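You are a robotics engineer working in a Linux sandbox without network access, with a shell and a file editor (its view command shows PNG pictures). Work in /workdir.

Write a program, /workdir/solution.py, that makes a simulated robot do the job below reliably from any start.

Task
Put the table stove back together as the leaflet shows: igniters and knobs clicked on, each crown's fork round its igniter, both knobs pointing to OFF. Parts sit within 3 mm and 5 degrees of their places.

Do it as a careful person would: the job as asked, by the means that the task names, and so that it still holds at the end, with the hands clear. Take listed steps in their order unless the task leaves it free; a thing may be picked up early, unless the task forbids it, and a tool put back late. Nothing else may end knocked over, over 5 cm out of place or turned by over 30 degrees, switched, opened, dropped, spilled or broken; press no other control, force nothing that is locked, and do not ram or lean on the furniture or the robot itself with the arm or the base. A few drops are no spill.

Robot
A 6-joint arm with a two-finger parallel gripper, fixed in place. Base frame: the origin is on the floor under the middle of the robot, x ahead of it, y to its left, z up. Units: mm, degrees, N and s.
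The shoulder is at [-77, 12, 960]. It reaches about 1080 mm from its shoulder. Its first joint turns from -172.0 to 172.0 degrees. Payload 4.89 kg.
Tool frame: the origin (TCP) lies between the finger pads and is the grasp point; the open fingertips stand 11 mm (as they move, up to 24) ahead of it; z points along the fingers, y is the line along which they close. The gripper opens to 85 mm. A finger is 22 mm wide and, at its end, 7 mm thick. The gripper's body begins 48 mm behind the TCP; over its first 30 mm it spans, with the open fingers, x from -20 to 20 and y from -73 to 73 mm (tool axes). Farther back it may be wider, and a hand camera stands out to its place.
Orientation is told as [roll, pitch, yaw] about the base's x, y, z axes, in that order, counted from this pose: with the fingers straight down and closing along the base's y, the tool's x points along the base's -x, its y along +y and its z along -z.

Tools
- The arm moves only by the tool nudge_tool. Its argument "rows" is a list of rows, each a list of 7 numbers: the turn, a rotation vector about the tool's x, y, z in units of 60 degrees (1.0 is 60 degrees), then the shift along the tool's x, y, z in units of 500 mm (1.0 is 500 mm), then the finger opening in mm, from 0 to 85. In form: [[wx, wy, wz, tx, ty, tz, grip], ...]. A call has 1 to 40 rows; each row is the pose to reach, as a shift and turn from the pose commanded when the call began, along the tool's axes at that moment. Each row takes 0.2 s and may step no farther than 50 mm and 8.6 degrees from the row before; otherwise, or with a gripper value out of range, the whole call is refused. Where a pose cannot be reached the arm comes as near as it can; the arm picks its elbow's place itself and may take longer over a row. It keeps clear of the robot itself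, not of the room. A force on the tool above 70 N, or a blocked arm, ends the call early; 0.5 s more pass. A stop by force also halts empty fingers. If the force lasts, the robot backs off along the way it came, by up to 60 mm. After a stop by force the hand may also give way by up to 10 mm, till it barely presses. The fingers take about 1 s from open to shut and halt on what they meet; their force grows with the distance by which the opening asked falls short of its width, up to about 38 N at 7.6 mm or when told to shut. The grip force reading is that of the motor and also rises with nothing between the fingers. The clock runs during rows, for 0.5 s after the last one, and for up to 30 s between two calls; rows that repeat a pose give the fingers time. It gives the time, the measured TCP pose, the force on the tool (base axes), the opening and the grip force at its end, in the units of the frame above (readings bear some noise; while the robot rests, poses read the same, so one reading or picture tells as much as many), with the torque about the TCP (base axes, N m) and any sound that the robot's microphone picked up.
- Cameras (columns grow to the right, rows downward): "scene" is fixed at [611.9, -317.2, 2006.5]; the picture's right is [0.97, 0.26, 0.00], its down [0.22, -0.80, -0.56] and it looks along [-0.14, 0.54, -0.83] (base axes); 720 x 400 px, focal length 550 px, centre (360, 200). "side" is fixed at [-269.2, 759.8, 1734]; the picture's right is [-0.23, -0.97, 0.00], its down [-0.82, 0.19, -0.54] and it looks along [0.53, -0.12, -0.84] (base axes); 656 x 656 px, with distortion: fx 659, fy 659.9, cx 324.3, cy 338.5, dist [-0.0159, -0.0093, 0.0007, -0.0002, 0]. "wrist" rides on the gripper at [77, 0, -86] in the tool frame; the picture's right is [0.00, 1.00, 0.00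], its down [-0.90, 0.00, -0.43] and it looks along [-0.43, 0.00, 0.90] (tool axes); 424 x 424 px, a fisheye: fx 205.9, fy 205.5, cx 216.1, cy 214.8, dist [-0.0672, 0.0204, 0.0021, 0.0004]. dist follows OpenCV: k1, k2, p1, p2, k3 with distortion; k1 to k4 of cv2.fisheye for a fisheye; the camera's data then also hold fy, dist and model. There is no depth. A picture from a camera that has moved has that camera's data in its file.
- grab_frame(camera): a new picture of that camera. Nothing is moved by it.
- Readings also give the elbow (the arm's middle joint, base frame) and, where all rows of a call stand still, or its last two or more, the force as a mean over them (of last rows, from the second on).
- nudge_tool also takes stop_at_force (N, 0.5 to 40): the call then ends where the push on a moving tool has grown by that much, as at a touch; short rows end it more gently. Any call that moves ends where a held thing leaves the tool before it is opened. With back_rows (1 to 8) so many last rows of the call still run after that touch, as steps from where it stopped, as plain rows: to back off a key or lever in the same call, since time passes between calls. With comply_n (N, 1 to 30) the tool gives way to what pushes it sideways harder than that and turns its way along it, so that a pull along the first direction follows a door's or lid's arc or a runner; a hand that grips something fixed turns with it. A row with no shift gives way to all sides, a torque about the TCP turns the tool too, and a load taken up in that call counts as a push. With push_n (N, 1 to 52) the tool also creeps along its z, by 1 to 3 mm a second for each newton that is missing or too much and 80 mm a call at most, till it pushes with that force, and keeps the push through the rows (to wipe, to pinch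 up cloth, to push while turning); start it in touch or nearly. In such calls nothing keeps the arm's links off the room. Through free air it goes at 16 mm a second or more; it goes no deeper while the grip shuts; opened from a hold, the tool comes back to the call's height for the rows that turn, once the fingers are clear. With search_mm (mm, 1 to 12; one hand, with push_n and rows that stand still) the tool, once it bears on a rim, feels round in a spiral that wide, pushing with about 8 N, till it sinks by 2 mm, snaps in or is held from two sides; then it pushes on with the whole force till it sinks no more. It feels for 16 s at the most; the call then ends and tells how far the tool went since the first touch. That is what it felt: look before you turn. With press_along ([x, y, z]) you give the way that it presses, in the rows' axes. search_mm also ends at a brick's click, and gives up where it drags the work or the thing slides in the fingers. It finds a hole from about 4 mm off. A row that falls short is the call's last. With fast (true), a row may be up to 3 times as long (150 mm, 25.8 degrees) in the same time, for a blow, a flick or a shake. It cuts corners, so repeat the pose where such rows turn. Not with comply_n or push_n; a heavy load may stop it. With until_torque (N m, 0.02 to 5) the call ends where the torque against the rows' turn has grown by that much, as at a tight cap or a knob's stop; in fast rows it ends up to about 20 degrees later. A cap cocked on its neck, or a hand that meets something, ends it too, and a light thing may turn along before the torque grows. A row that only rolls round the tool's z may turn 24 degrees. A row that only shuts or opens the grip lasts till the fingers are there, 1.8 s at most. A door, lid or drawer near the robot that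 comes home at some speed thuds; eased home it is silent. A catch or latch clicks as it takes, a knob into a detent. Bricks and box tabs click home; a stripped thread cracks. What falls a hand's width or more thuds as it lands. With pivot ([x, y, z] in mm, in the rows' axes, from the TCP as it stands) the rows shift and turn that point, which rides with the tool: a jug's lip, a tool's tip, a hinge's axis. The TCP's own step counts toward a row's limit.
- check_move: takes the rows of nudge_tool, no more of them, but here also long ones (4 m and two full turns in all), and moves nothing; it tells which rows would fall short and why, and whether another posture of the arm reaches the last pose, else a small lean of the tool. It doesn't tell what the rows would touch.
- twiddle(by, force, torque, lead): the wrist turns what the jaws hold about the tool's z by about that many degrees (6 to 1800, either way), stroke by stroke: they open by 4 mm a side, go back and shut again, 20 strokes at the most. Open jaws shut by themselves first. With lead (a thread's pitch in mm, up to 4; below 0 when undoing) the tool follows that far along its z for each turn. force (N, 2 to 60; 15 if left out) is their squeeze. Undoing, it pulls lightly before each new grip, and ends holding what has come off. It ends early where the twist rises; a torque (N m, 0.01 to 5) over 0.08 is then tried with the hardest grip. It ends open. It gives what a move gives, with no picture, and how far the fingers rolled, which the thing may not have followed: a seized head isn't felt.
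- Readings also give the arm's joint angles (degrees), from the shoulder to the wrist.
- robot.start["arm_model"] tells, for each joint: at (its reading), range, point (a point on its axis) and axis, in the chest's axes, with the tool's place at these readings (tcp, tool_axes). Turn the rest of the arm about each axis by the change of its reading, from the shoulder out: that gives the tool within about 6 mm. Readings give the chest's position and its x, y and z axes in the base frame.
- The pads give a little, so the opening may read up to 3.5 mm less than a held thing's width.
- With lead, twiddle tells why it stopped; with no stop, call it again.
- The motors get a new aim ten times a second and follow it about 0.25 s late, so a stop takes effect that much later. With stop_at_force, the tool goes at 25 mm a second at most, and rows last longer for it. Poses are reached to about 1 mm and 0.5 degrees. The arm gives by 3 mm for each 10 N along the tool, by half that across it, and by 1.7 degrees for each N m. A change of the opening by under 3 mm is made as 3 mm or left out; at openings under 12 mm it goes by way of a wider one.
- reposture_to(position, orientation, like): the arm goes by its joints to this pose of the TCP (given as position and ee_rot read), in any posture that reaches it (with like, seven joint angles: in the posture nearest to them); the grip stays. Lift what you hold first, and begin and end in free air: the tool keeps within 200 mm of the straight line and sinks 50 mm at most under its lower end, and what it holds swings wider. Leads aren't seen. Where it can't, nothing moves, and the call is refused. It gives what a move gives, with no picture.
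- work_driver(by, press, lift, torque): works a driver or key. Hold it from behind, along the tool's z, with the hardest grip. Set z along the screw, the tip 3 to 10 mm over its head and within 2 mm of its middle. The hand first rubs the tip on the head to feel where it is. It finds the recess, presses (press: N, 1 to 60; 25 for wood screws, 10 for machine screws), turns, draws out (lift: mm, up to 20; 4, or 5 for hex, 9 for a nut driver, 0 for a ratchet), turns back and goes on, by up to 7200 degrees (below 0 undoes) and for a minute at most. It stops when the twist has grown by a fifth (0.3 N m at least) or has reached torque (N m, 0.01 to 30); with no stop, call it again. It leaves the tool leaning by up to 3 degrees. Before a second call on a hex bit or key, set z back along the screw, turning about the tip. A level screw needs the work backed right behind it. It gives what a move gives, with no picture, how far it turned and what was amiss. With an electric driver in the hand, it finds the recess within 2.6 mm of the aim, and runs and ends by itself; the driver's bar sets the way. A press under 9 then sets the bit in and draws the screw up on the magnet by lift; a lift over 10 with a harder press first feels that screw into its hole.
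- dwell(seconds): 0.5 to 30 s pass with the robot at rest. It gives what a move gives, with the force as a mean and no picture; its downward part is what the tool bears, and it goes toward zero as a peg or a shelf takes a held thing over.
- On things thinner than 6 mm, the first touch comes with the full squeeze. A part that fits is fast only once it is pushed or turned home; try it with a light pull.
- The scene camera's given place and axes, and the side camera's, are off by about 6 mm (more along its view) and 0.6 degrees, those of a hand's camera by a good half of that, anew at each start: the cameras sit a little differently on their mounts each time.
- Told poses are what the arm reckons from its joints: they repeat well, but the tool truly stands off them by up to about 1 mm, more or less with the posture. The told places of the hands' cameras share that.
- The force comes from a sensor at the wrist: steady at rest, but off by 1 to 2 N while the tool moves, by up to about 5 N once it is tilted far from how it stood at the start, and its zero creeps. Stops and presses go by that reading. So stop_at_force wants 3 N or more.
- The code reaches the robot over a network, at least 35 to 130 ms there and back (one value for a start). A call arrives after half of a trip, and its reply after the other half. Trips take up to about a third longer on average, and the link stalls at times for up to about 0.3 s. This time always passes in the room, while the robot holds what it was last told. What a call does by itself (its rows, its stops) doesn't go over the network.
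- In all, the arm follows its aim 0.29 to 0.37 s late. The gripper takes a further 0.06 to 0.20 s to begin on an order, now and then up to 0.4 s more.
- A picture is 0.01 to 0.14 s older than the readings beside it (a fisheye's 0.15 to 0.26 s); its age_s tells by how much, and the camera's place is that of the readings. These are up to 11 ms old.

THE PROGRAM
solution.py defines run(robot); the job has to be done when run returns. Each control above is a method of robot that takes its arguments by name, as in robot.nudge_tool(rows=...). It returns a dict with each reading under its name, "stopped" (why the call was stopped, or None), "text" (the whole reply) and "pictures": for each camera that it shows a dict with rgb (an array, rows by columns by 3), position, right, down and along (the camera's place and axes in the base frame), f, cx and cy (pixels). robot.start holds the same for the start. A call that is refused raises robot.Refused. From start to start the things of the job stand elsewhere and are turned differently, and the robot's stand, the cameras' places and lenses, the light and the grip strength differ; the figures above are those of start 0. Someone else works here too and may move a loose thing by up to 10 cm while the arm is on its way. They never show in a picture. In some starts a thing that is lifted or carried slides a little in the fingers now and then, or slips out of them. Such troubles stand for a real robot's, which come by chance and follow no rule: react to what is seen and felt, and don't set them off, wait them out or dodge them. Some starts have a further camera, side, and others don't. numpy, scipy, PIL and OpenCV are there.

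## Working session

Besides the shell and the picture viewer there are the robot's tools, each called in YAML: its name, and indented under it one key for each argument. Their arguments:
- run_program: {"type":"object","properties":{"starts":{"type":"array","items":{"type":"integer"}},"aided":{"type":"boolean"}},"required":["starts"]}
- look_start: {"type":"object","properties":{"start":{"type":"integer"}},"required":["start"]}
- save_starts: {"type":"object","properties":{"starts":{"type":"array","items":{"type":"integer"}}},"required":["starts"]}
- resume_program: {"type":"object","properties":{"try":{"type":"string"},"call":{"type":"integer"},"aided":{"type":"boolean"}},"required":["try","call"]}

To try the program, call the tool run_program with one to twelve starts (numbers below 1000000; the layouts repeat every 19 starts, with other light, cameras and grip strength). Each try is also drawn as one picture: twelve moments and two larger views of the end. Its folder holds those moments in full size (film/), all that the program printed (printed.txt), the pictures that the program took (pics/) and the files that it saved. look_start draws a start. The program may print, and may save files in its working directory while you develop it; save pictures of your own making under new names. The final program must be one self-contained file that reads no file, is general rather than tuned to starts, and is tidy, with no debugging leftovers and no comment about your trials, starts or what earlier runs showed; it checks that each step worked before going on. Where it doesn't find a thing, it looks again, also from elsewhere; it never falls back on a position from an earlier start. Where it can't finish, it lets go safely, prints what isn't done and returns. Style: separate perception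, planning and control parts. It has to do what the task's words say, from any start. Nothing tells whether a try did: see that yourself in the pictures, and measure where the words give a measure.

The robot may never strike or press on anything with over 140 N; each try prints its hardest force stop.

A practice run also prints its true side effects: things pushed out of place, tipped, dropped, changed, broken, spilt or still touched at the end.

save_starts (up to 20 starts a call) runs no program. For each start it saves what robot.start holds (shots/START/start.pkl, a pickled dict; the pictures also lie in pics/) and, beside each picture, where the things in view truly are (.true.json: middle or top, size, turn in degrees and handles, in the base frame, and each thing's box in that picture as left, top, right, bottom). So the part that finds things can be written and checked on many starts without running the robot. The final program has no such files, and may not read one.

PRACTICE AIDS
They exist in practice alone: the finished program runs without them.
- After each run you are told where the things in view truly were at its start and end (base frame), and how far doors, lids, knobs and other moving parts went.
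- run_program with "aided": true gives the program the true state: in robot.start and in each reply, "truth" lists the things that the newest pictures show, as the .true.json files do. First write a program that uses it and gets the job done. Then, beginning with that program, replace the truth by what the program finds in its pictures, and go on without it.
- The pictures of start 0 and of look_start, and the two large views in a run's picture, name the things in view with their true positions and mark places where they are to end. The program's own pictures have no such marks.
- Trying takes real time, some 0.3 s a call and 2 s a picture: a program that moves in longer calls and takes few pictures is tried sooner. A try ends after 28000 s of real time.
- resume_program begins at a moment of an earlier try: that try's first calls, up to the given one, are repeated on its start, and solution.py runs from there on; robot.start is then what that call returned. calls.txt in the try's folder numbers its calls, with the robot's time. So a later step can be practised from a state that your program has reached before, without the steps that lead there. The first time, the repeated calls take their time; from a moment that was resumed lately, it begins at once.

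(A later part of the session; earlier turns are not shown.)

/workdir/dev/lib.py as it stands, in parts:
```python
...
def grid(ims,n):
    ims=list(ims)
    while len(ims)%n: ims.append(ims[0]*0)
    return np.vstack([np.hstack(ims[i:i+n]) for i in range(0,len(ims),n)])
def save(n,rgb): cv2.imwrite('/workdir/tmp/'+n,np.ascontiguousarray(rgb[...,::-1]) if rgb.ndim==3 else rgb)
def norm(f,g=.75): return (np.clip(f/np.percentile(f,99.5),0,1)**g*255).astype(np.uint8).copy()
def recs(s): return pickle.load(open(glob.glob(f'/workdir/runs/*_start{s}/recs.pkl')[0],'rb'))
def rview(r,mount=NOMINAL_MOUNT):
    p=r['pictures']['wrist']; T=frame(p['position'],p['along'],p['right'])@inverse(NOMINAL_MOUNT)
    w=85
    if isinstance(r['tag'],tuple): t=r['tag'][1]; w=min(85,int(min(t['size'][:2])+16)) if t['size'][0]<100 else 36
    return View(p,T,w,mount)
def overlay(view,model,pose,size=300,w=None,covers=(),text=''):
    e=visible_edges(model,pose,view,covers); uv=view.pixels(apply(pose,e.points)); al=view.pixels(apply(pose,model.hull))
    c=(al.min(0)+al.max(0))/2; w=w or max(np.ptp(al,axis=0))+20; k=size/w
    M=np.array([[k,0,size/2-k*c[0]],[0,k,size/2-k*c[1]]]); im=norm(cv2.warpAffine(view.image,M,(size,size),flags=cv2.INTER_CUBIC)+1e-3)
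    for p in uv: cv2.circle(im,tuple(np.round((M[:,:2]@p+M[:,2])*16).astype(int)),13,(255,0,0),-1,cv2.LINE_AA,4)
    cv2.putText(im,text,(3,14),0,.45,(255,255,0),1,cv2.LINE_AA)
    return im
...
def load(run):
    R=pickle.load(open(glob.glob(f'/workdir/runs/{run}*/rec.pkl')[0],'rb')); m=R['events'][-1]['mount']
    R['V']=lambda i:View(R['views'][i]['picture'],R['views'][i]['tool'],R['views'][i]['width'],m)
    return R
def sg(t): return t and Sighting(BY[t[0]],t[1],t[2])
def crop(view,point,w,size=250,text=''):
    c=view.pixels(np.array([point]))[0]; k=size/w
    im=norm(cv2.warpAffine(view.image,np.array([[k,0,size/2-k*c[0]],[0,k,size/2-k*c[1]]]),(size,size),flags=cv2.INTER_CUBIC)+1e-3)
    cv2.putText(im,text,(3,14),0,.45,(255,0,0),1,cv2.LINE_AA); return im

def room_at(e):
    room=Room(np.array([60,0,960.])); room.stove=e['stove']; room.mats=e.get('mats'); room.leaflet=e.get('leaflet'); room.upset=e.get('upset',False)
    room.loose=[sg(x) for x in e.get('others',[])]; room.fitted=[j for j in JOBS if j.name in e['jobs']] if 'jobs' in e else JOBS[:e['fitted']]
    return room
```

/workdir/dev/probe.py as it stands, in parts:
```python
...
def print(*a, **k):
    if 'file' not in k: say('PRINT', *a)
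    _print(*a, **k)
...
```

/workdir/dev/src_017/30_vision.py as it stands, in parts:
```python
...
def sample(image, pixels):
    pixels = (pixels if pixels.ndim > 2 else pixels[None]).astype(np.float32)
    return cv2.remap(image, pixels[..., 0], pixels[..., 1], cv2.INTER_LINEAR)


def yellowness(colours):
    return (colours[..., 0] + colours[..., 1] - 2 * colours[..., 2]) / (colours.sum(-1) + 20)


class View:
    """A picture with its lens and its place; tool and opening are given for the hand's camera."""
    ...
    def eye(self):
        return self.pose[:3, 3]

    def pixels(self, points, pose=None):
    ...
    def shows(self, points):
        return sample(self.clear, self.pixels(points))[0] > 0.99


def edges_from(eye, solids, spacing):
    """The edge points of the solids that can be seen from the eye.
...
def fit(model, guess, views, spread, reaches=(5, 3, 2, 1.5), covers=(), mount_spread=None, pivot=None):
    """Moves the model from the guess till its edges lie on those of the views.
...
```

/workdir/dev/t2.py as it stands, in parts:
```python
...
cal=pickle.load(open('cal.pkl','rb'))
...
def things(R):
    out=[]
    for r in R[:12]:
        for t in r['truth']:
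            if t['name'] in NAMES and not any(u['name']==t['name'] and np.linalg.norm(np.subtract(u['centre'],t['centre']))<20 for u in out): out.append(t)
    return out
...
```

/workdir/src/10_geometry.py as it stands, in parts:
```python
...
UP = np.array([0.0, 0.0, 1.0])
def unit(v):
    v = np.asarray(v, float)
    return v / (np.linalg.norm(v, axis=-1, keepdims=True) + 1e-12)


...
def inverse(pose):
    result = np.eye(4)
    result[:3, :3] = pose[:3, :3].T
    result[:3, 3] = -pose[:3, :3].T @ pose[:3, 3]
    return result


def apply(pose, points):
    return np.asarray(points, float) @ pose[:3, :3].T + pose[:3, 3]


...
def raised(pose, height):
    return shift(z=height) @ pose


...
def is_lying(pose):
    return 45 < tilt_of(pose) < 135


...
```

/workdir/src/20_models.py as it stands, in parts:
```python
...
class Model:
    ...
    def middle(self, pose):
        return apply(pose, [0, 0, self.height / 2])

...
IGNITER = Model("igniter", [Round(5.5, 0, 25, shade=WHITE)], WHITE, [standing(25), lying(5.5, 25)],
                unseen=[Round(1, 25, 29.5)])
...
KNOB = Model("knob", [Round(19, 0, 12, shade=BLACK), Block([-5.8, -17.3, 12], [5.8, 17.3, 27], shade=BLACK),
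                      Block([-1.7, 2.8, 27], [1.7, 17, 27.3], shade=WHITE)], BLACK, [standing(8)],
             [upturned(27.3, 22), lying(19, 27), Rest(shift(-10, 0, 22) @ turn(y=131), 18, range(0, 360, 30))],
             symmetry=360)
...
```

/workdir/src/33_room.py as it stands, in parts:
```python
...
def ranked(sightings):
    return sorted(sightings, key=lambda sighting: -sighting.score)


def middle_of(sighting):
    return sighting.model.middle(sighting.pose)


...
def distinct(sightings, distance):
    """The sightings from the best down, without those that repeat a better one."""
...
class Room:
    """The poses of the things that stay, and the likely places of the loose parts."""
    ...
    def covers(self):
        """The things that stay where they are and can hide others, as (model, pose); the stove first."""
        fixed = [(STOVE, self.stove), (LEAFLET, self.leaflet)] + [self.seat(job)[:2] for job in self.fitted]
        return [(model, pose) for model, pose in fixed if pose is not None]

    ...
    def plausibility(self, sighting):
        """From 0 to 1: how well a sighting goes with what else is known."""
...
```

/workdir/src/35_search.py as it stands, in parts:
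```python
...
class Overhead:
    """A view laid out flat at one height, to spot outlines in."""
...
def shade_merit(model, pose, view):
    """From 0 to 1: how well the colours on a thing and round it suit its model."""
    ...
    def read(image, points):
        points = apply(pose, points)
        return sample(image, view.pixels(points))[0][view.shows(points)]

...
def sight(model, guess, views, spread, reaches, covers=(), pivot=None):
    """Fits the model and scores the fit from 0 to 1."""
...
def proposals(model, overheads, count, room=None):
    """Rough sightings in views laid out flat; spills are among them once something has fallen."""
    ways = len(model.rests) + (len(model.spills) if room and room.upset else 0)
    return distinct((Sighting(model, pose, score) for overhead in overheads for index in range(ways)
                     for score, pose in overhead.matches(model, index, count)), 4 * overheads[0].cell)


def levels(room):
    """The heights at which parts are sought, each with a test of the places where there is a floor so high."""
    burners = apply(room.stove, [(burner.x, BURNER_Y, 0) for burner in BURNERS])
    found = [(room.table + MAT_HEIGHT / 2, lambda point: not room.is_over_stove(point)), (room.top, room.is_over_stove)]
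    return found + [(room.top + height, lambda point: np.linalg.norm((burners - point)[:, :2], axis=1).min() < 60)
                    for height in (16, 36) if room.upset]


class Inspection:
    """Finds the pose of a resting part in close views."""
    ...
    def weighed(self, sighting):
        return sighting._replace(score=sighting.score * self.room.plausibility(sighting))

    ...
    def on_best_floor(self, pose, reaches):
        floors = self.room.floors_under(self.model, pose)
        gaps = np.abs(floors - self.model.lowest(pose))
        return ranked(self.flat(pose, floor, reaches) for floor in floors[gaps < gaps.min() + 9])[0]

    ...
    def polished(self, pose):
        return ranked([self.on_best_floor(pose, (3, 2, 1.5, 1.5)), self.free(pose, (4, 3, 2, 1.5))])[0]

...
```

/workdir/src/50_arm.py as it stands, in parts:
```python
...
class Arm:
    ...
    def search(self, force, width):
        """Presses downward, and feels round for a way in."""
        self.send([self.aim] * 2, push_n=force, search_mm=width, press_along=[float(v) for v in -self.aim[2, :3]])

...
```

View /workdir/tmp/a.png

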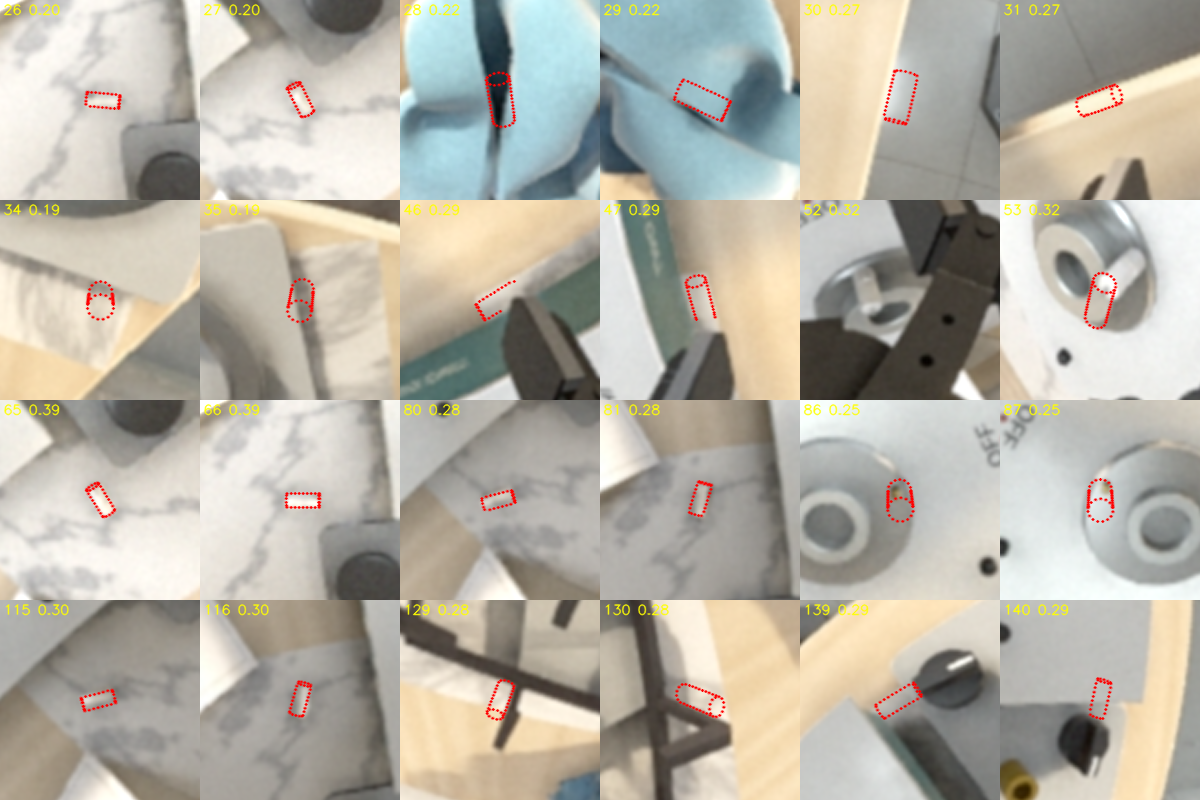

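View /workdir/tmp/b.png

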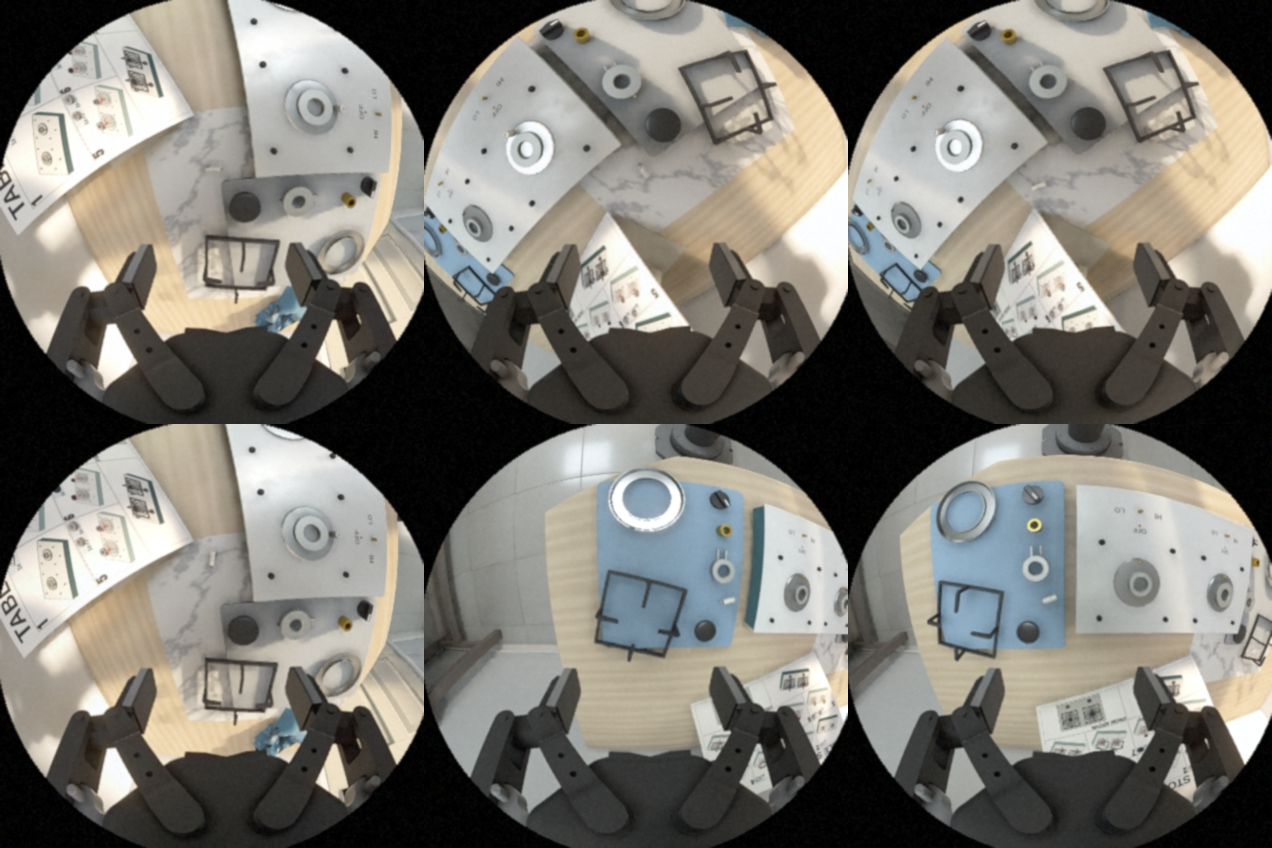

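```bash
cd /workdir && ls runs/*/rec.pkl | tr '\n' ' '; du -sh runs; df -h . | tail -1; cd dev; cat > t39.py <<'EOF'
exec(open('lib.py').read())
ims=[]
for f in sorted(glob.glob('/workdir/runs/*/rec.pkl')):
    run=f.split('/')[-2]
    try: R=load(run)
    except Exception as ex: print(run,ex); continue
    seen=[]
    for e in R['events']:
        if e['kind']=='examine' and e['hint'][0]=='igniter' and e['views']:
            h=IGNITER.middle(e['hint'][1]); T=[t for t in R['views'][e['views'][0]]['truth'] if t['name']=='igniter' and np.linalg.norm(h-t['centre'])<30 and t['centre'][2]<790]
            if T and e['result'] and e['result'][2]<.47 and not any(np.linalg.norm(np.subtract(T[0]['centre'],s))<5 for s in seen):
                seen.append(T[0]['centre'])
                for i in e['views'][:2]: ims.append(crop(R['V'](i),T[0]['centre'],60,160,f"{run[:3]}_{run[9:]} {i} {e['result'][2]:.2f}"))
print(len(ims)); save('a.png',grid(ims,8))
EOF
python3 t39.py
```

```text
runs/014_start38/rec.pkl runs/015_start39/rec.pkl runs/015_start41/rec.pkl runs/015_start45/rec.pkl runs/015_start48/rec.pkl runs/016_start41/rec.pkl runs/016_start48/rec.pkl runs/017_start57/rec.pkl runs/017_start59/rec.pkl runs/017_start61/rec.pkl runs/017_start64/rec.pkl runs/017_start67/rec.pkl runs/017_start68/rec.pkl runs/018_start62/rec.pkl runs/018_start63/rec.pkl runs/018_start65/rec.pkl runs/018_start66/rec.pkl runs/018_start69/rec.pkl runs/018_start70/rec.pkl 2.6G	runs
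/dev/vda        252G  4.0G   78G   5% /
18
```

View /workdir/tmp/a.png

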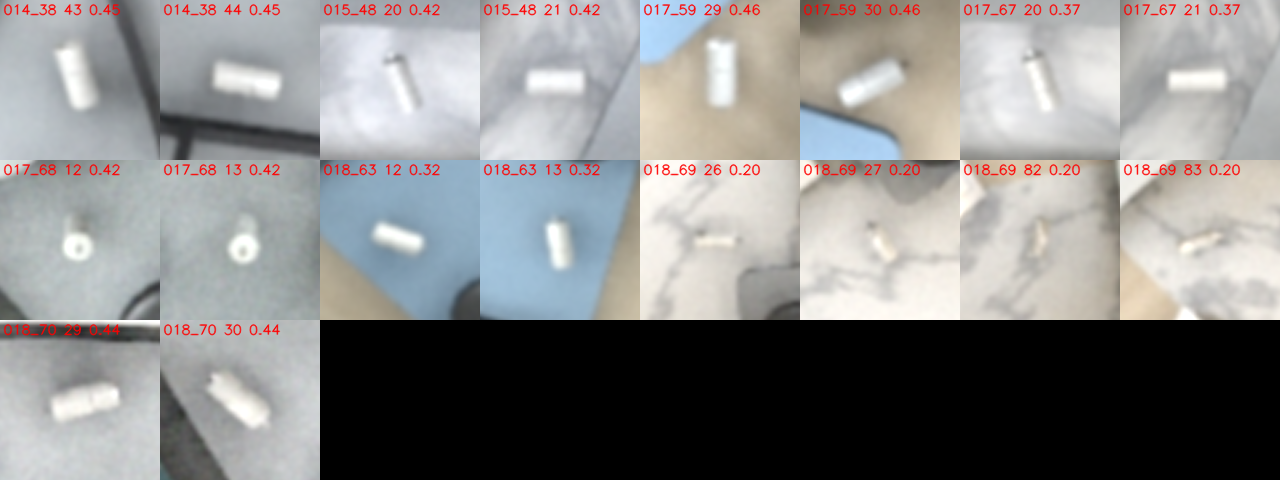

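```bash
cd /workdir/dev && cat > ig1.py <<'EOF'
__name__='x'; exec(open('t2.py').read())
part=int(sys.argv[1]); out=[]
def label(pose,truth):
    c=apply(pose,[0,0,12.5]); d=min([np.linalg.norm(c-t['centre']) for t in truth if t['name']=='igniter']+[999]); return d
def close(src,V,idx,room,centre,truth):
    I=Inspection(IGNITER,V,room); G=[]
    for level,has in levels(room)[:2]:
        O=[Overhead(v,centre,140,level,1.2) for v in V]
        G+=ranked(I.weighed(g) for g in proposals(IGNITER,O,5) if has(middle_of(g)))[:7]
    S=distinct([I.on_best_floor(g.pose,(8,6,4,3,2)) for g in G if g.score>0],8)
    for g in S:
        d=label(g.pose,truth)
        if g.score>.08 or d<9:
            g=I.polished(g.pose); out.append(dict(src=src,kind='close',views=idx,pose=g.pose,score=g.score,d=label(g.pose,truth),covers=len(room.fitted),stove=room.stove))
def survey(src,V,idx,room,truth):
    for level,has in levels(room)[:2]:
        O=[Overhead(v,v.eye,1.05*(v.eye[2]-level),level,2.) for v in V]; n=0
        for g in proposals(IGNITER,O,10):
            m=middle_of(g)
            if not has(m) or n>40 or room.plausibility(g)==0: continue
            near=sorted((i for i,v in enumerate(V) if v.shows([m])[0]),key=lambda i:np.linalg.norm(V[i].eye-m))[:3]
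            if not near: continue
            s=sight(IGNITER,g.pose,[V[i] for i in near],[4,4,4,7,7,7],(4,3,2,1.5),room.covers()); n+=1
            shade=max(shade_merit(IGNITER,g.pose,V[i]) for i in near)
            out.append(dict(src=src,kind='survey',views=[idx[i] for i in near],pose=s.pose,score=(2*s.score+shade*g.score)/3,match=g.score,d=label(s.pose,truth),covers=0,stove=room.stove))
runs=[f.split('/')[-2] for f in sorted(glob.glob('/workdir/runs/*/rec.pkl'))]
for run in runs[part::2]:
    R=load(run); done=[]
    for e in R['events']:
        room=room_at(e); room.upset=False
        if e['kind']=='survey' and e['last']<13:
            idx=list(range(e['last']-4,e['last']+1)); room.loose=[]
            survey(run,[R['V'](i) for i in idx],idx,room,sum((R['views'][i]['truth'] for i in idx),[]))
        if e['kind']=='examine' and len(e['views'])>=2 and (e['hint'][0]=='igniter' or e['fitted']<5):
            if 'others' not in e: room.loose=[]
            room.loose=[o for o in room.loose if o.model is not IGNITER]
            close(run,[R['V'](i) for i in e['views']],e['views'],room,middle_of(sg(e['hint'])),sum((R['views'][i]['truth'] for i in e['views']),[]))
    print(run,len(out),flush=True)
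sv={**pickle.load(open('survey27.pkl','rb')),**pickle.load(open('survey37.pkl','rb'))}
for s in range(19+part,38,2):
    R=recs(s); m,S=cal[s]; room=Room(np.array([60,0,960.])); room.stove=S; room.mats,room.leaflet,L=sv[s]; room.loose=[]; T=things(R)
    idx=[1,8,9,10,11]; survey(s,[rview(R[i],m) for i in idx],idx,room,T)
    room.loose=[sg(x) for x in L if x[0]!='igniter']
    for k in range(12,len(R),3):
        close(s,[rview(r,m) for r in R[k:k+2]],[k,k+1],room,np.array(R[k]['tag'][1]['centre']),T+R[k]['truth'])
    print(s,len(out),flush=True)
pickle.dump(out,open(f'ig{part}.pkl','wb'))
EOF
export OMP_NUM_THREADS=1 OPENBLAS_NUM_THREADS=1; (python3 ig1.py 0 > /tmp/a.txt 2>&1 & python3 ig1.py 1 > /tmp/b.txt 2>&1; wait; tail -n3 /tmp/a.txt /tmp/b.txt)
```

```text
==> /tmp/a.txt <==
33 2022
35 2095
37 2175

==> /tmp/b.txt <==
32 2034
34 2119
36 2200
```

```bash
cd /workdir/dev && cat > t40.py <<'EOF'
exec(open('lib.py').read())
R=load('018_start63'); ims=[]
for e in R['events']:
    if e['kind']=='hold' and e['last'] in (106,115,121,130):
        v=R['V'](e['last']); P=v.tool@e['held'][1]
        ims.append(overlay(v,KNOB,P,300,w=130,text=str(e['last'])))
        for dz in (0,2,3,4,5,6):
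            r=fit(KNOB,raised(P,-dz),[v],[.3]*3+[.3]*3,(2,1.5)); print(e['last'],dz,r.support.round(2),end=' | ')
        print()
        ims.append(overlay(v,KNOB,raised(P,-5),300,w=130,text='-5'))
save('a.png',grid(ims,4))
EOF
python3 t40.py; grep -h "hold " ../runs/01[78]*/log.txt | awk '{for(i=1;i<=NF;i++) if($i=="ERR"){s=""; for(j=i;j<=NF;j++) s=s" "$j; print}}' | python3 -c "
import sys,re
for l in sys.stdin:
    e=[float(x) for x in re.search(r'ERR \[(.*?)\]',l).group(1).split()]
    if 1.8<max(map(abs,e))<40: print(l.strip()[:170])
" | head -40
```

```text
106 0 [0.55] | 106 2 [0.58] | 106 3 [0.62] | 106 4 [0.59] | 106 5 [0.58] | 106 6 [0.31] | 
115 0 [0.68] | 115 2 [0.68] | 115 3 [0.66] | 115 4 [0.55] | 115 5 [0.35] | 115 6 [0.29] | 
121 0 [0.57] | 121 2 [0.7] | 121 3 [0.73] | 121 4 [0.76] | 121 5 [0.74] | 121 6 [0.69] | 
130 0 [0.73] | 130 2 [0.74] | 130 3 [0.68] | 130 4 [0.39] | 130 5 [0.31] | 130 6 [0.27] | 
[295 t609] hold 72 moved [-2.6 -0.  -0. ] [-0.6 -8.4  0. ] mixer tube at [100.4  37.1  36.5] tilt 9 score 1.00 ERR [ 0.9  0.3 -1.9] truetilt 7
[365 t736] hold 90 moved [-3.3  0.   0.9] [-0.2 -1.7 -0. ] mixer tube at [100.5  38.   34.7] tilt 2 score 1.00 ERR [ 1.5  0.6 -3.5] truetilt 4
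[438 t909] hold 108 moved [ 0. -0.  0.] [-0.  0.  0.] large cap at [-100.4   34.7   51.2] tilt 0 score 1.00 ERR [ 0.1 -0.3 -2. ] truetilt 0
[462 t956] hold 114 moved [-0.  0.  0.] [ 0.  0. -0.] small cap at [99.4 35.1 50.1] tilt 0 score 1.00 ERR [ 0.1 -0.5 -2.3] truetilt 0
[272 t611] hold 66 moved [-0. -0. -0.] [0. 0. 0.] mixer tube at [-99.9  35.5  34. ] tilt 1 score 1.00 ERR [-0.  -0.7 -2.1] truetilt 1
[391 t870] hold 96 moved [0. 0. 0.] [0. 0. 0.] large cap at [-100.4   35.2   51.2] tilt 0 score 1.00 ERR [-0.3 -0.5 -2.8] truetilt 1
[415 t917] hold 102 moved [ 0.  0. -0.] [-0.  0.  0.] small cap at [99.3 35.5 50.9] tilt 0 score 1.00 ERR [-0.  -0.8 -2.2] truetilt 0
[87 t168] hold 23 moved [-0.9 -0.2 -0.4] [ 0.2  5.5 -0.1] igniter at [-99.3  -0.4  34.2] tilt 6 score 1.00 ERR [1.2 0.4 3.4] truetilt 178
[97 t204] hold 24 moved [ 0. -0.  0.] [ 0.  0. -0.] igniter at [-100.6   -0.6   31.4] tilt 0 score 1.00 ERR [1.2 0.1 2.7] truetilt 180
[107 t242] hold 25 moved [-0.  0. -0.] [ 0.  0. -0.] igniter at [-99.6  -3.   30. ] tilt 1 score 1.00 ERR [2.1 1.8 0.4] truetilt 160
[116 t258] hold 26 moved [-0.  0. -0.] [ 0.  0. -0.] igniter at [-99.9   0.2  32.9] tilt 0 score 1.00 ERR [ 3.3  2.2 -0.8] truetilt 150
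[125 t283] hold 27 moved [ 0.4  0.1 -1.7] [-0.  16.1  0. ] igniter at [-100.6   -1.3   31.7] tilt 16 score 1.00 ERR [2.8 2.7 0. ] truetilt 139
[134 t308] hold 28 moved [-1.5 -0.2 -0.8] [ 0.1 16.8 -0. ] igniter at [-100.3    0.8   32.4] tilt 17 score 1.00 ERR [4.5 3.8 1.8] truetilt 142
[98 t195] hold 26 moved [-3.2  0.2 -1.1] [-0.1  0.   0.1] igniter at [-100.4    1.5   34.8] tilt 0 score 1.00 ERR [1.9 2.6 1.9] truetilt 179
[107 t213] hold 27 moved [-6.5 -0.  -1.5] [-0.  14.5  0. ] igniter at [-100.2    6.8   36.1] tilt 14 score 1.00 ERR [ 8.6  8.5 -5.7] truetilt 175
[116 t238] hold 28 moved [-0.  0.  0.] [-0.  0. -0.] igniter at [-102.1   -1.4   30.1] tilt 0 score 1.00 ERR [ 9.7  9.9 -4.5] truetilt 160
[125 t260] hold 29 moved [ 0. -0. -0.] [ 0. -0.  0.] igniter at [-101.1   -2.3   29.5] tilt 0 score 1.00 ERR [ 9.4  9.7 -3.9] truetilt 160
[134 t281] hold 30 moved [ 0.  0. -0.] [ 0.  0. -0.] igniter at [-99.6  -0.2  33.4] tilt 0 score 1.00 ERR [10.   9.7 -5. ] truetilt 160
[143 t302] hold 31 moved [ 0.  0. -0.] [-0. -0. -0.] igniter at [-100.4   -0.7   33.5] tilt 0 score 1.00 ERR [ 9.2  9.2 -5. ] truetilt 160
[196 t423] hold 50 moved [-0. -0.  0.] [0. 0. 0.] mixer tube at [-99.6  35.5  35.3] tilt 0 score 1.00 ERR [ 0.3  0.3 -2.2] truetilt 0
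[219 t465] hold 56 moved [ 0. -0.  0.] [ 0. -0. -0.] mixer tube at [-100.2   35.2   35.3] tilt 0 score 1.00 ERR [ 0.2  0.6 -4.2] truetilt 3
[243 t511] hold 62 moved [-0.  0. -0.] [ 0. -0.  0.] mixer tube at [101.2  33.5  36. ] tilt 0 score 1.00 ERR [ 0.8  0.2 -2.4] truetilt 0
[266 t554] hold 68 moved [ 0. -0.  0.] [-0. -0. -0.] mixer tube at [99.9 35.2 35.8] tilt 0 score 1.00 ERR [-0.7  0.6 -3.7] truetilt 5
[315 t675] hold 80 moved [-0. -0.  0.] [0. 0. 0.] small crown at [99.7 25.9 47.7] tilt 0 score 1.00 ERR [ 0.3  0.  -2.8] truetilt 0 dyaw 0.8
[339 t718] hold 86 moved [-0.  0. -0.] [0. 0. 0.] large cap at [-100.4   35.7   51.7] tilt 0 score 1.00 ERR [-0.5 -0.3 -2.9] truetilt 0
[363 t762] hold 92 moved [ 0. -0. -0.] [ 0. -0.  0.] small cap at [100.9  34.8  51.5] tilt 0 score 1.00 ERR [ 0.4  0.5 -3. ] truetilt 1
[463 t1015] hold 116 moved [-0.  0.  0.] [0. 0. 0.] knob at [ 99.9 -87.2  31.4] tilt 0 score 1.00 ERR [ 0.3  0.4 -2.2] truetilt 1 dyaw -0.2
[195 t415] hold 49 moved [0. 0. 0.] [ 0. -0.  0.] mixer tube at [-99.5  35.5  35.8] tilt 0 score 1.00 ERR [-0.6 -0.8 -2. ] truetilt 0
[218 t454] hold 55 moved [ 0. -0.  0.] [ 0.  0. -0.] mixer tube at [-100.1   35.5   35.6] tilt 0 score 1.00 ERR [ 0.3  0.7 -3.3] truetilt 4
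[242 t509] hold 61 moved [-2.2 -0.   0.7] [ 0.5 -3.5 -0.1] mixer tube at [-101.2   37.7   35.5] tilt 4 score 1.00 ERR [-0.7  1.1 -2.5] truetilt 6
[439 t890] hold 112 moved [-0. -0. -0.] [-0.  0. -0.] small cap at [99.5 34.7 51.1] tilt 0 score 1.00 ERR [-0.5  0.2 -2.8] truetilt 1
[355 t719] hold 85 moved [0. 0. 0.] [ 0.  0. -0.] small cap at [99.2 35.5 51.9] tilt 0 score 1.00 ERR [ 0.2  0.3 -2. ] truetilt 0
[383 t813] hold 88 moved [-2.3 -0.2  4.6] [  0. -15.  -0.] small cap at [100.1  37.9  47. ] tilt 15 score 1.00 ERR [ 2.2  0.9 -3.4] truetilt 1
[454 t992] hold 106 moved [-0.  0.  0.] [0. 0. 0.] knob at [-99.6 -87.6  31.6] tilt 0 score 1.00 ERR [-0.8 -0.8  5.3] truetilt 1 dyaw 0.1
[462 t1008] hold 107 moved [-0.  0.  0.] [0. 0. 0.] knob at [-100.5  -88.1   30.3] tilt 0 score 1.00 ERR [-0.9 -1.2  5. ] truetilt 1 dyaw 0.4
[470 t1026] hold 108 moved [ 0.  0. -0.] [0. 0. 0.] knob at [-99.8 -87.5  31. ] tilt 0 score 1.00 ERR [-0.1 -0.5  4.6] truetilt 1 dyaw 0.3
[478 t1038] hold 109 moved [ 0. -0.  0.] [0. 0. 0.] knob at [-100.3  -87.8   29.8] tilt 0 score 1.00 ERR [-0.4 -1.2  4.5] truetilt 1 dyaw 0.0
[486 t1056] hold 110 moved [0. 0. 0.] [0. 0. 0.] knob at [-100.1  -87.8   30.1] tilt 0 score 1.00 ERR [-0.4 -0.2  4.7] truetilt 0 dyaw 0.1
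[494 t1069] hold 111 moved [ 0. -0. -0.] [0. 0. 0.] knob at [-100.1  -87.6   30.1] tilt 0 score 1.00 ERR [-0.2 -1.   4.7] truetilt 1 dyaw 0.2
[548 t1204] hold 121 moved [0. 0. 0.] [0. 0. 0.] knob at [ 99.5 -88.5  30.7] tilt 0 score 1.00 ERR [-0.2 -0.4  3.2] truetilt 1 dyaw 0.3
```

View /workdir/tmp/a.png

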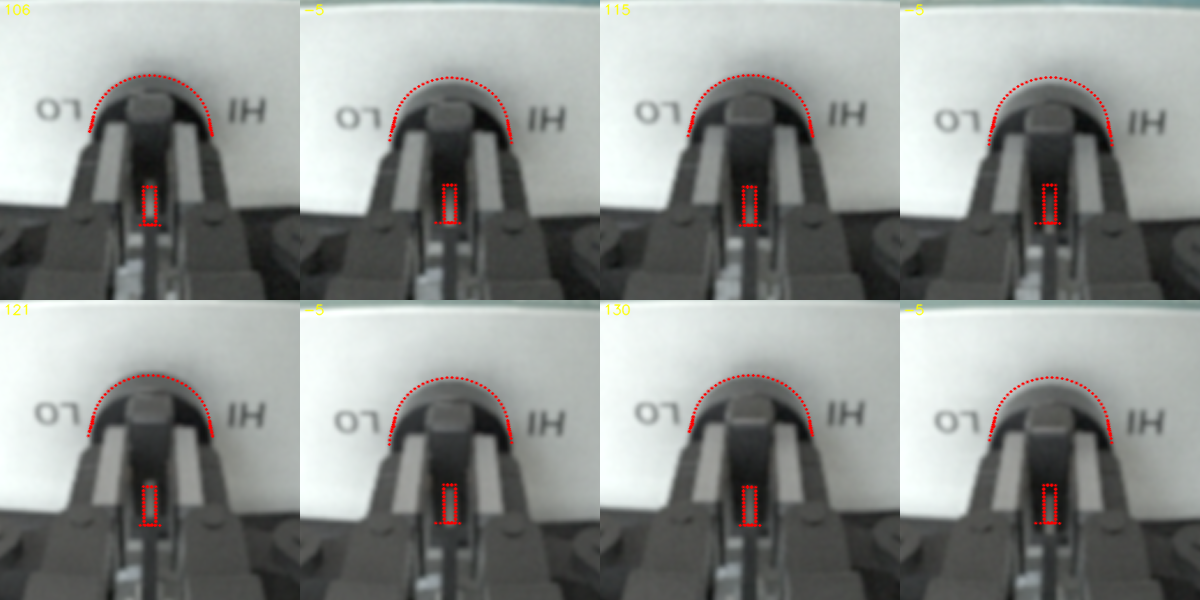

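```bash
cd /workdir/dev && grep -h "search_mm" ../runs/01[678]*/log.txt | sed 's/.*first touch: \[[^]]*\] | //; s/.*w [0-9.]* //' | cut -c1-110 | sort | uniq -c | sort -rn | head; cat > ig2.py <<'EOF'
__name__='x'; exec(open('t2.py').read())
C=pickle.load(open('ig0.pkl','rb'))+pickle.load(open('ig1.pkl','rb'))
_c={}
def views(c):
    if _c.get('src')!=c['src']:
        _c.clear(); _c['src']=c['src']; _c['R']=load(c['src']) if isinstance(c['src'],str) else recs(c['src'])
    for i in c['views']:
        if i not in _c: _c[i]=_c['R']['V'](i) if isinstance(c['src'],str) else rview(_c['R'][i],cal[c['src']][0])
    return [_c[i] for i in c['views']]
if sys.argv[1:]==['cache']:
    # patches round every candidate, so that features can be tried quickly
    import copy
    out=[]
    for c in C:
        vs=[]
        for v in views(c):
            p=np.round(v.pixels(np.array([IGNITER.middle(c['pose'])]))[0]).astype(int); w=copy.copy(v)
            x0,y0=np.clip(p-50,0,424-100); sl=(slice(y0,y0+100),slice(x0,x0+100))
            w.white=float(np.percentile(v.image.mean(2)[v.clear>0],90))
            w.image=v.image[sl].copy(); w.slopes=[s[sl].astype(np.float32) for s in v.slopes]; w.clear=v.clear[sl].copy(); w.steepness=v.steepness[sl].copy(); w.centre=v.centre-[x0,y0]
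            vs.append(w.__dict__)
        out.append((c,vs))
    pickle.dump(out,open('igc.pkl','wb'))
    for k in ('close','survey'):
        d=np.array([c['d'] for c in C if c['kind']==k]); print(k,len(d),(d<7).sum(),((d>=7)&(d<20)).sum())
EOF
python3 ig2.py cache; ls -la igc.pkl; free -g | head -2
```

```text
     42 stopped in row 2: it sank and bears again, or is held from two sides; the commanded pose is now the measured o
      1 the tool went since the first touch: [1.1, -0.2, -0.5]
      1 the tool went since the first touch: [0.8, -0.9, 0.0]
      1 the tool went since the first touch: [-7.7, -2.9, -2.3]
      1 the tool went since the first touch: [-7.2, 4.2, -2.8]
      1 the tool went since the first touch: [-6.1, -5.9, 0.0]
      1 the tool went since the first touch: [-3.8, -6.9, -0.1]
      1 the tool went since the first touch: [-2.0, -1.9, -2.0]
      1 the tool went since the first touch: [-10.0, -4.7, -5.5]
      1 the tool went since the first touch: [-1.8, -1.1, -0.7]
               total        used        free      shared  buff/cache   available
Mem:               3           0           3           0           0           3bash:  5445 Killed                     python3 ig2.py cache
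ls: cannot access 'igc.pkl': No such file or directory
```

```bash
cd /workdir/dev && python3 - <<'EOF'
s=open('ig2.py').read()
s=s.replace("p-50,0,424-100); sl=(slice(y0,y0+100),slice(x0,x0+100))","p-40,0,424-80); sl=(slice(y0,y0+80),slice(x0,x0+80))")
s=s.replace("w.image=v.image[sl].copy(); w.slopes=[s[sl].astype(np.float32) for s in v.slopes]; w.clear=v.clear[sl].copy(); w.steepness=v.steepness[sl].copy();","w.image=v.image[sl].astype(np.float16); w.slopes=None; w.clear=v.clear[sl]>.5; w.steepness=None;")
s=s.replace("    for i in c['views']:\n","    for i in [i for i in _c if isinstance(i,int) and i not in c['views']][:-5]: del _c[i]\n    for i in c['views']:\n")
open('ig2.py','w').write(s)
EOF
python3 ig2.py cache; ls -la igc.pkl
cat > ig3.py <<'EOF'
exec(open('lib.py').read())
D=pickle.load(open('igc.pkl','rb'))
def mk(d):
    v=View.__new__(View); v.__dict__.update(d); v.image=d['image'].astype(np.float32); v.clear=d['clear'].astype(np.float32)
    v.slopes=[cv2.Sobel(v.image,cv2.CV_32F,1-a,a,scale=1/8) for a in (0,1)]; v.steepness=np.sqrt((v.slopes[0]**2+v.slopes[1]**2).mean(2)); return v
def show(items,name,n=8):
    ims=[]
    for i,txt in items:
        c,vs=D[i]
        for d in vs[:2]:
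            v=mk(d)
            try: ims.append(overlay(v,IGNITER,c['pose'],150,w=64,text=txt))
            except Exception: ims.append(np.zeros((150,150,3),np.uint8))
            txt=str(c['src'])[-10:]
        if len(vs)<2: ims.append(ims[-1]*0)
    save(name,grid(ims,n))
if __name__=='__main__':
    for k in ('close','survey'):
        idx=[i for i,(c,_) in enumerate(D) if c['kind']==k]; d=np.array([D[i][0]['d'] for i in idx]); s=np.array([D[i][0]['score'] for i in idx])
        print(k,'true',np.percentile(s[d<6],[0,2,5,10,25,50]),'false',np.percentile(s[d>25],[50,90,99,99.8,100]))
EOF
python3 ig3.py
```

```text
close 2193 215 338
survey 2182 134 132
-rw-r--r-- 1 agent agent 482763162 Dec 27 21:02 igc.pkl
close true [0.18 0.19 0.2  0.23 0.28 0.42] false [0.13 0.2  0.28 0.35 0.51]
survey true [0.33 0.36 0.39 0.44 0.48 0.57] false [0.29 0.36 0.43 0.48 0.49]
```

```bash
cd /workdir/dev && cat > ig4.py <<'EOF'
__name__='x'; exec(open('ig3.py').read())
def feats(pose,v):
    M=IGNITER; eye=apply(inverse(pose),v.eye); e=edges_from(eye,M.solids,2.5); k=e.sides!=0
    P=e.points[k]; out=-e.sides[k,None]*unit(np.cross(e.tangents[k],eye-P)); px=np.linalg.norm(eye)/206
    def rd(p,im=None): return sample(v.image if im is None else im,v.pixels(apply(pose,p)))[0]
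    ok=v.shows(apply(pose,P+out*(2*px)))
    if ok.mean()<.5: return None
    P,out=P[ok],out[ok]
    L=lambda p:np.log(rd(p).mean(-1)+10)
    I=L(P-4*out); O=L(P+(1.2*px+.5)*out); F=L(P+(9)*out); c=I-O
    along=out[:,2]; side=np.where(along>.6,0,np.where(along<-.6,1,2+(out@np.cross(eye,UP)>0)))
    if not is_lying(pose): side=((np.degrees(np.arctan2(out@np.cross(unit(eye),unit(np.cross(eye,UP))),out@unit(np.cross(eye,UP))))+45)//90%4).astype(int)
    f={}
    for n,x in (('t02',np.tanh(c/.02)),('t05',np.tanh(c/.05)),('t12',np.tanh(c/.12)),('far',np.tanh((I-F)/.05))):
        f[n]=x.mean(); f[n+'min']=min(x[side==s].mean() for s in set(side))
    ax=np.array([[0,0,z] for z in np.linspace(3,22,8)]); col=rd(ax); m=np.median(col,0)
    f['even']=np.log(np.std(np.log(col.mean(1)+10))+.01); f['evenI']=np.log(np.std(I)+.01)
    f['yellow']=abs(yellowness(m)-.03); f['chroma']=np.ptp(m)/(m.mean()+10); f['bright']=min(0,np.log((m.mean()+10)/(v.white+10)))
    f['evenF']=np.log(np.std(F)+.02); f['evenO']=np.log(np.std(O)+.02); f['madF']=np.log(np.median(abs(F-np.median(F)))+.01); f['halo']=np.tanh((F-O)/.04).mean()
    st=lambda p:rd(p,v.steepness)
    on=np.median(st(P)); ring=np.concatenate([st(P+(3*px+d)*out) for d in (0,3,6,9)])
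    f['clutter']=np.log(np.median(ring)/v.grain+.5); f['rel']=np.log((np.percentile(ring,75)+v.grain)/(on+v.grain)); f['rel90']=np.log((np.percentile(ring,92)+v.grain)/(on+v.grain))
    f['on']=np.log(on/v.grain+.5); f['vis']=ok.mean()
    r=fit(M,pose,[v],[.01]*6,(1.5,)); f['sup']=np.nan_to_num(r.support[0]); f['clos']=r.closure; f['px']=px
    return f
X=[]
for c,vs in D: X.append([feats(c['pose'],mk(d)) for d in vs])
pickle.dump([(c,x) for (c,_),x in zip(D,X)],open('igf.pkl','wb'))
EOF
time python3 ig4.py; cat > ig5.py <<'EOF'
exec(open('lib.py').read())
from scipy.optimize import minimize
A=pickle.load(open('igf.pkl','rb'))
def table(kind):
    rows=[];y=[];ids=[]
    for i,(c,x) in enumerate(A):
        x=[f for f in x if f]
        if c['kind']!=kind or 6<=c['d']<25 or not x: continue
        r={}
        for k in x[0]: a=[f[k] for f in x]; r[k]=np.mean(a); r[k+'_lo']=min(a); r[k+'_hi']=max(a)
        r['old']=c['score']; r['n']=len(x); r['lying']=is_lying(c['pose']); rows.append(r); y.append(c['d']<6); ids.append(i)
    return {k:np.array([r[k] for r in rows],float) for k in rows[0]},np.array(y),np.array(ids)
def logit(T,y,keys):
    X=np.column_stack([np.ones(len(y))]+[(T[k]-T[k].mean())/T[k].std() for k in keys]); s=2*y-1
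    def f(w): z=s*(X@w); return np.logaddexp(0,-z).sum()+.3*w[1:]@w[1:],-(X.T@(s/(1+np.exp(z))))+.6*np.r_[0,w[1:]]
    r=minimize(f,np.zeros(X.shape[1]),jac=True,method='L-BFGS-B'); return r.fun,r.x,X@r.x
if __name__=='__main__':
  for kind in ('close','survey'):
    T,y,ids=table(kind); keys=[]; print(kind,len(y),y.sum(),'old',round(logit(T,y,['old'])[0]))
    for n in range(7):
        l=sorted((logit(T,y,keys+[k])[0],k) for k in T if k not in keys and k!='old' and T[k].std()>0); keys.append(l[0][1]); z=logit(T,y,keys)
        print([(k,round(v)) for v,k in l[:4]],z[1],'miss',(z[2][y]<0).sum(),'false',(z[2][~y]>0).sum())
EOF
python3 ig5.py
```

```text
close 1753 203 old 186
[('rel90', 118), ('rel90_lo', 151), ('rel', 205), ('sup', 207)] [-6.12 -5.09] miss 22 false 17
[('halo_lo', 81), ('halo', 81), ('halo_hi', 93), ('t12_hi', 101)] [-6.59 -4.25  2.06] miss 21 false 9
[('farmin_hi', 49), ('t12_hi', 53), ('far_hi', 54), ('sup_hi', 55)] [-7.57 -4.09  3.09  1.9 ] miss 7 false 7
[('sup_hi', 40), ('clos', 42), ('clos_hi', 43), ('sup', 44)] [-8.19 -3.11  3.47  1.49  1.64] miss 5 false 6
[('on_hi', 34), ('evenF_hi', 35), ('evenF', 35), ('evenF_lo', 36)] [-7.97 -3.04  3.38  1.52  2.38 -1.46] miss 3 false 4
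[('evenI_hi', 30), ('rel90_lo', 30), ('yellow_hi', 31), ('even_hi', 31)] [-8.03 -3.39  2.95  1.75  2.37 -1.95  1.12] miss 3 false 2
[('bright_lo', 27), ('evenF_hi', 27), ('evenF', 27), ('yellow_hi', 27)] [-8.19 -3.01  3.09  1.76  2.37 -1.68  1.42  1.05] miss 3 false 3
survey 2026 124 old 89
[('rel90_lo', 109), ('rel', 116), ('rel90', 129), ('rel_lo', 152)] [-5.84 -3.22] miss 24 false 8
[('t12', 71), ('far', 76), ('t05', 77), ('t12_lo', 78)] [-6.48 -2.44  1.93] miss 12 false 2
[('n', 67), ('clos_hi', 67), ('clutter_lo', 67), ('px_hi', 68)] [-6.56 -2.27  1.98  1.08] miss 11 false 2
[('clutter', 62), ('clutter_lo', 63), ('clos_hi', 64), ('px_hi', 64)] [-6.85 -1.96  2.09  1.19 -0.99] miss 11 false 3
[('clos_hi', 58), ('evenI', 58), ('sup_hi', 59), ('clos', 59)] [-6.64 -1.63  1.7   1.13 -1.21  0.86] miss 11 false 2
[('evenI', 53), ('evenI_lo', 54), ('even', 55), ('farmin_lo', 56)] [-6.93 -1.29  2.04  1.02 -1.79  0.88  1.03] miss 12 false 2
[('bright_lo', 50), ('sup_lo', 51), ('bright', 51), ('madF_lo', 52)] [-6.92 -1.36  1.43  0.95 -1.73  0.9   1.49  1.13] miss 11 false 2
real	0m42.922s
user	0m42.671s
sys	0m0.343s
```

```bash
cd /workdir/dev && cat > ig6.py <<'EOF'
__name__='x'; exec(open('ig5.py').read())
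T,y,ids=table('close'); T2,y2,ids2=table('survey')
TT={k:np.r_[T[k],T2[k]] for k in T}; yy=np.r_[y,y2]; keys=[]
for n in range(7):
    l=sorted((logit(TT,yy,keys+[k])[0],k) for k in TT if k not in keys and k not in('old','n') and TT[k].std()>0 and k[-3:] not in('_lo','_hi')); keys.append(l[0][1]); z=logit(TT,yy,keys)
    print([(k,round(v)) for v,k in l[:5]],z[1][1:]/[TT[k].std() for k in keys],'miss',(z[2][yy]<0).sum(),'false',(z[2][~yy]>0).sum())
keys=sys.argv[1].split(','); z=logit(TT,yy,keys); w=z[1][1:]/[TT[k].std() for k in keys]; print(z[0],w,z[1][0]-w@[TT[k].mean() for k in keys])
z=z[2]; I=np.r_[ids,ids2]; zc=z[:len(y)]
for k in keys: print(k,np.percentile(TT[k][yy],[1,10,50,90]),np.percentile(TT[k][~yy],[10,50,90,99]))
print('close true',np.sort(zc[y])[:14],'false',np.sort(zc[~y])[::-1][:14]); zs=z[len(y):]; print('survey true',np.sort(zs[y2])[:14],'false',np.sort(zs[~y2])[::-1][:14])
items=[(ids[y][i],f'T {zc[y][i]:.1f}') for i in np.argsort(zc[y])[:12]]+[(ids[~y][i],f'F {zc[~y][i]:.1f}') for i in np.argsort(-zc[~y])[:12]]
del A; exec(open('ig3.py').read()); show(items,'a.png')
EOF
python3 ig6.py rel90,halo,t12,sup
```

```text
[('rel90', 241), ('rel', 317), ('sup', 398), ('clos', 557), ('t12', 606)] [-8.2] miss 50 false 16
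[('t12', 203), ('t12min', 208), ('t05', 212), ('t05min', 214), ('t02', 215)] [-7.48  3.32] miss 43 false 15
[('halo', 176), ('clos', 185), ('sup', 192), ('even', 194), ('clutter', 194)] [-6.48  4.87  3.34] miss 41 false 12
[('clutter', 162), ('clos', 163), ('lying', 170), ('yellow', 171), ('t02', 171)] [-5.46  5.22  3.87 -3.17] miss 32 false 11
[('clos', 144), ('sup', 154), ('evenI', 155), ('even', 155), ('t02', 156)] [-4.01  5.07  3.89 -3.58 16.12] miss 30 false 10
[('evenI', 136), ('even', 137), ('lying', 138), ('t02', 139), ('t05', 140)] [-3.82  5.57  3.46 -4.28 16.36  1.06] miss 30 false 11
[('farmin', 128), ('lying', 132), ('bright', 132), ('far', 133), ('t12min', 133)] [-3.6   3.29  4.41 -4.51 18.06  1.49  2.33] miss 25 false 10
171.90248406154853 [-5.79  2.97  4.55  4.82] -5.280669236111036
rel90 [-1.67 -1.41 -0.64 -0.03] [0.21 0.65 1.2  1.6 ]
halo [-0.31 -0.07  0.49  0.86] [-0.29  0.04  0.48  0.7 ]
t12 [-0.22  0.26  0.8   0.97] [-0.24  0.14  0.51  0.74]
sup [0.18 0.32 0.48 0.67] [0.12 0.2  0.33 0.42]
close true [-2.25 -2.17 -2.13 -1.08 -1.04 -0.98 -0.84 -0.83 -0.69 -0.68 -0.62 -0.59 -0.58 -0.35] false [ 6.95  2.32  2.12  1.54  0.41  0.38  0.28  0.1   0.02 -0.03 -0.14 -0.14 -0.49 -0.58]
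survey true [-10.03  -9.42  -8.9   -7.94  -7.73  -4.71  -4.33  -2.81  -2.74  -2.31  -1.73  -1.08  -1.04  -0.97] false [ 0.39  0.27  0.21  0.08 -0.21 -0.45 -0.47 -0.75 -0.83 -0.96 -1.15 -1.29 -1.38 -1.39]
```

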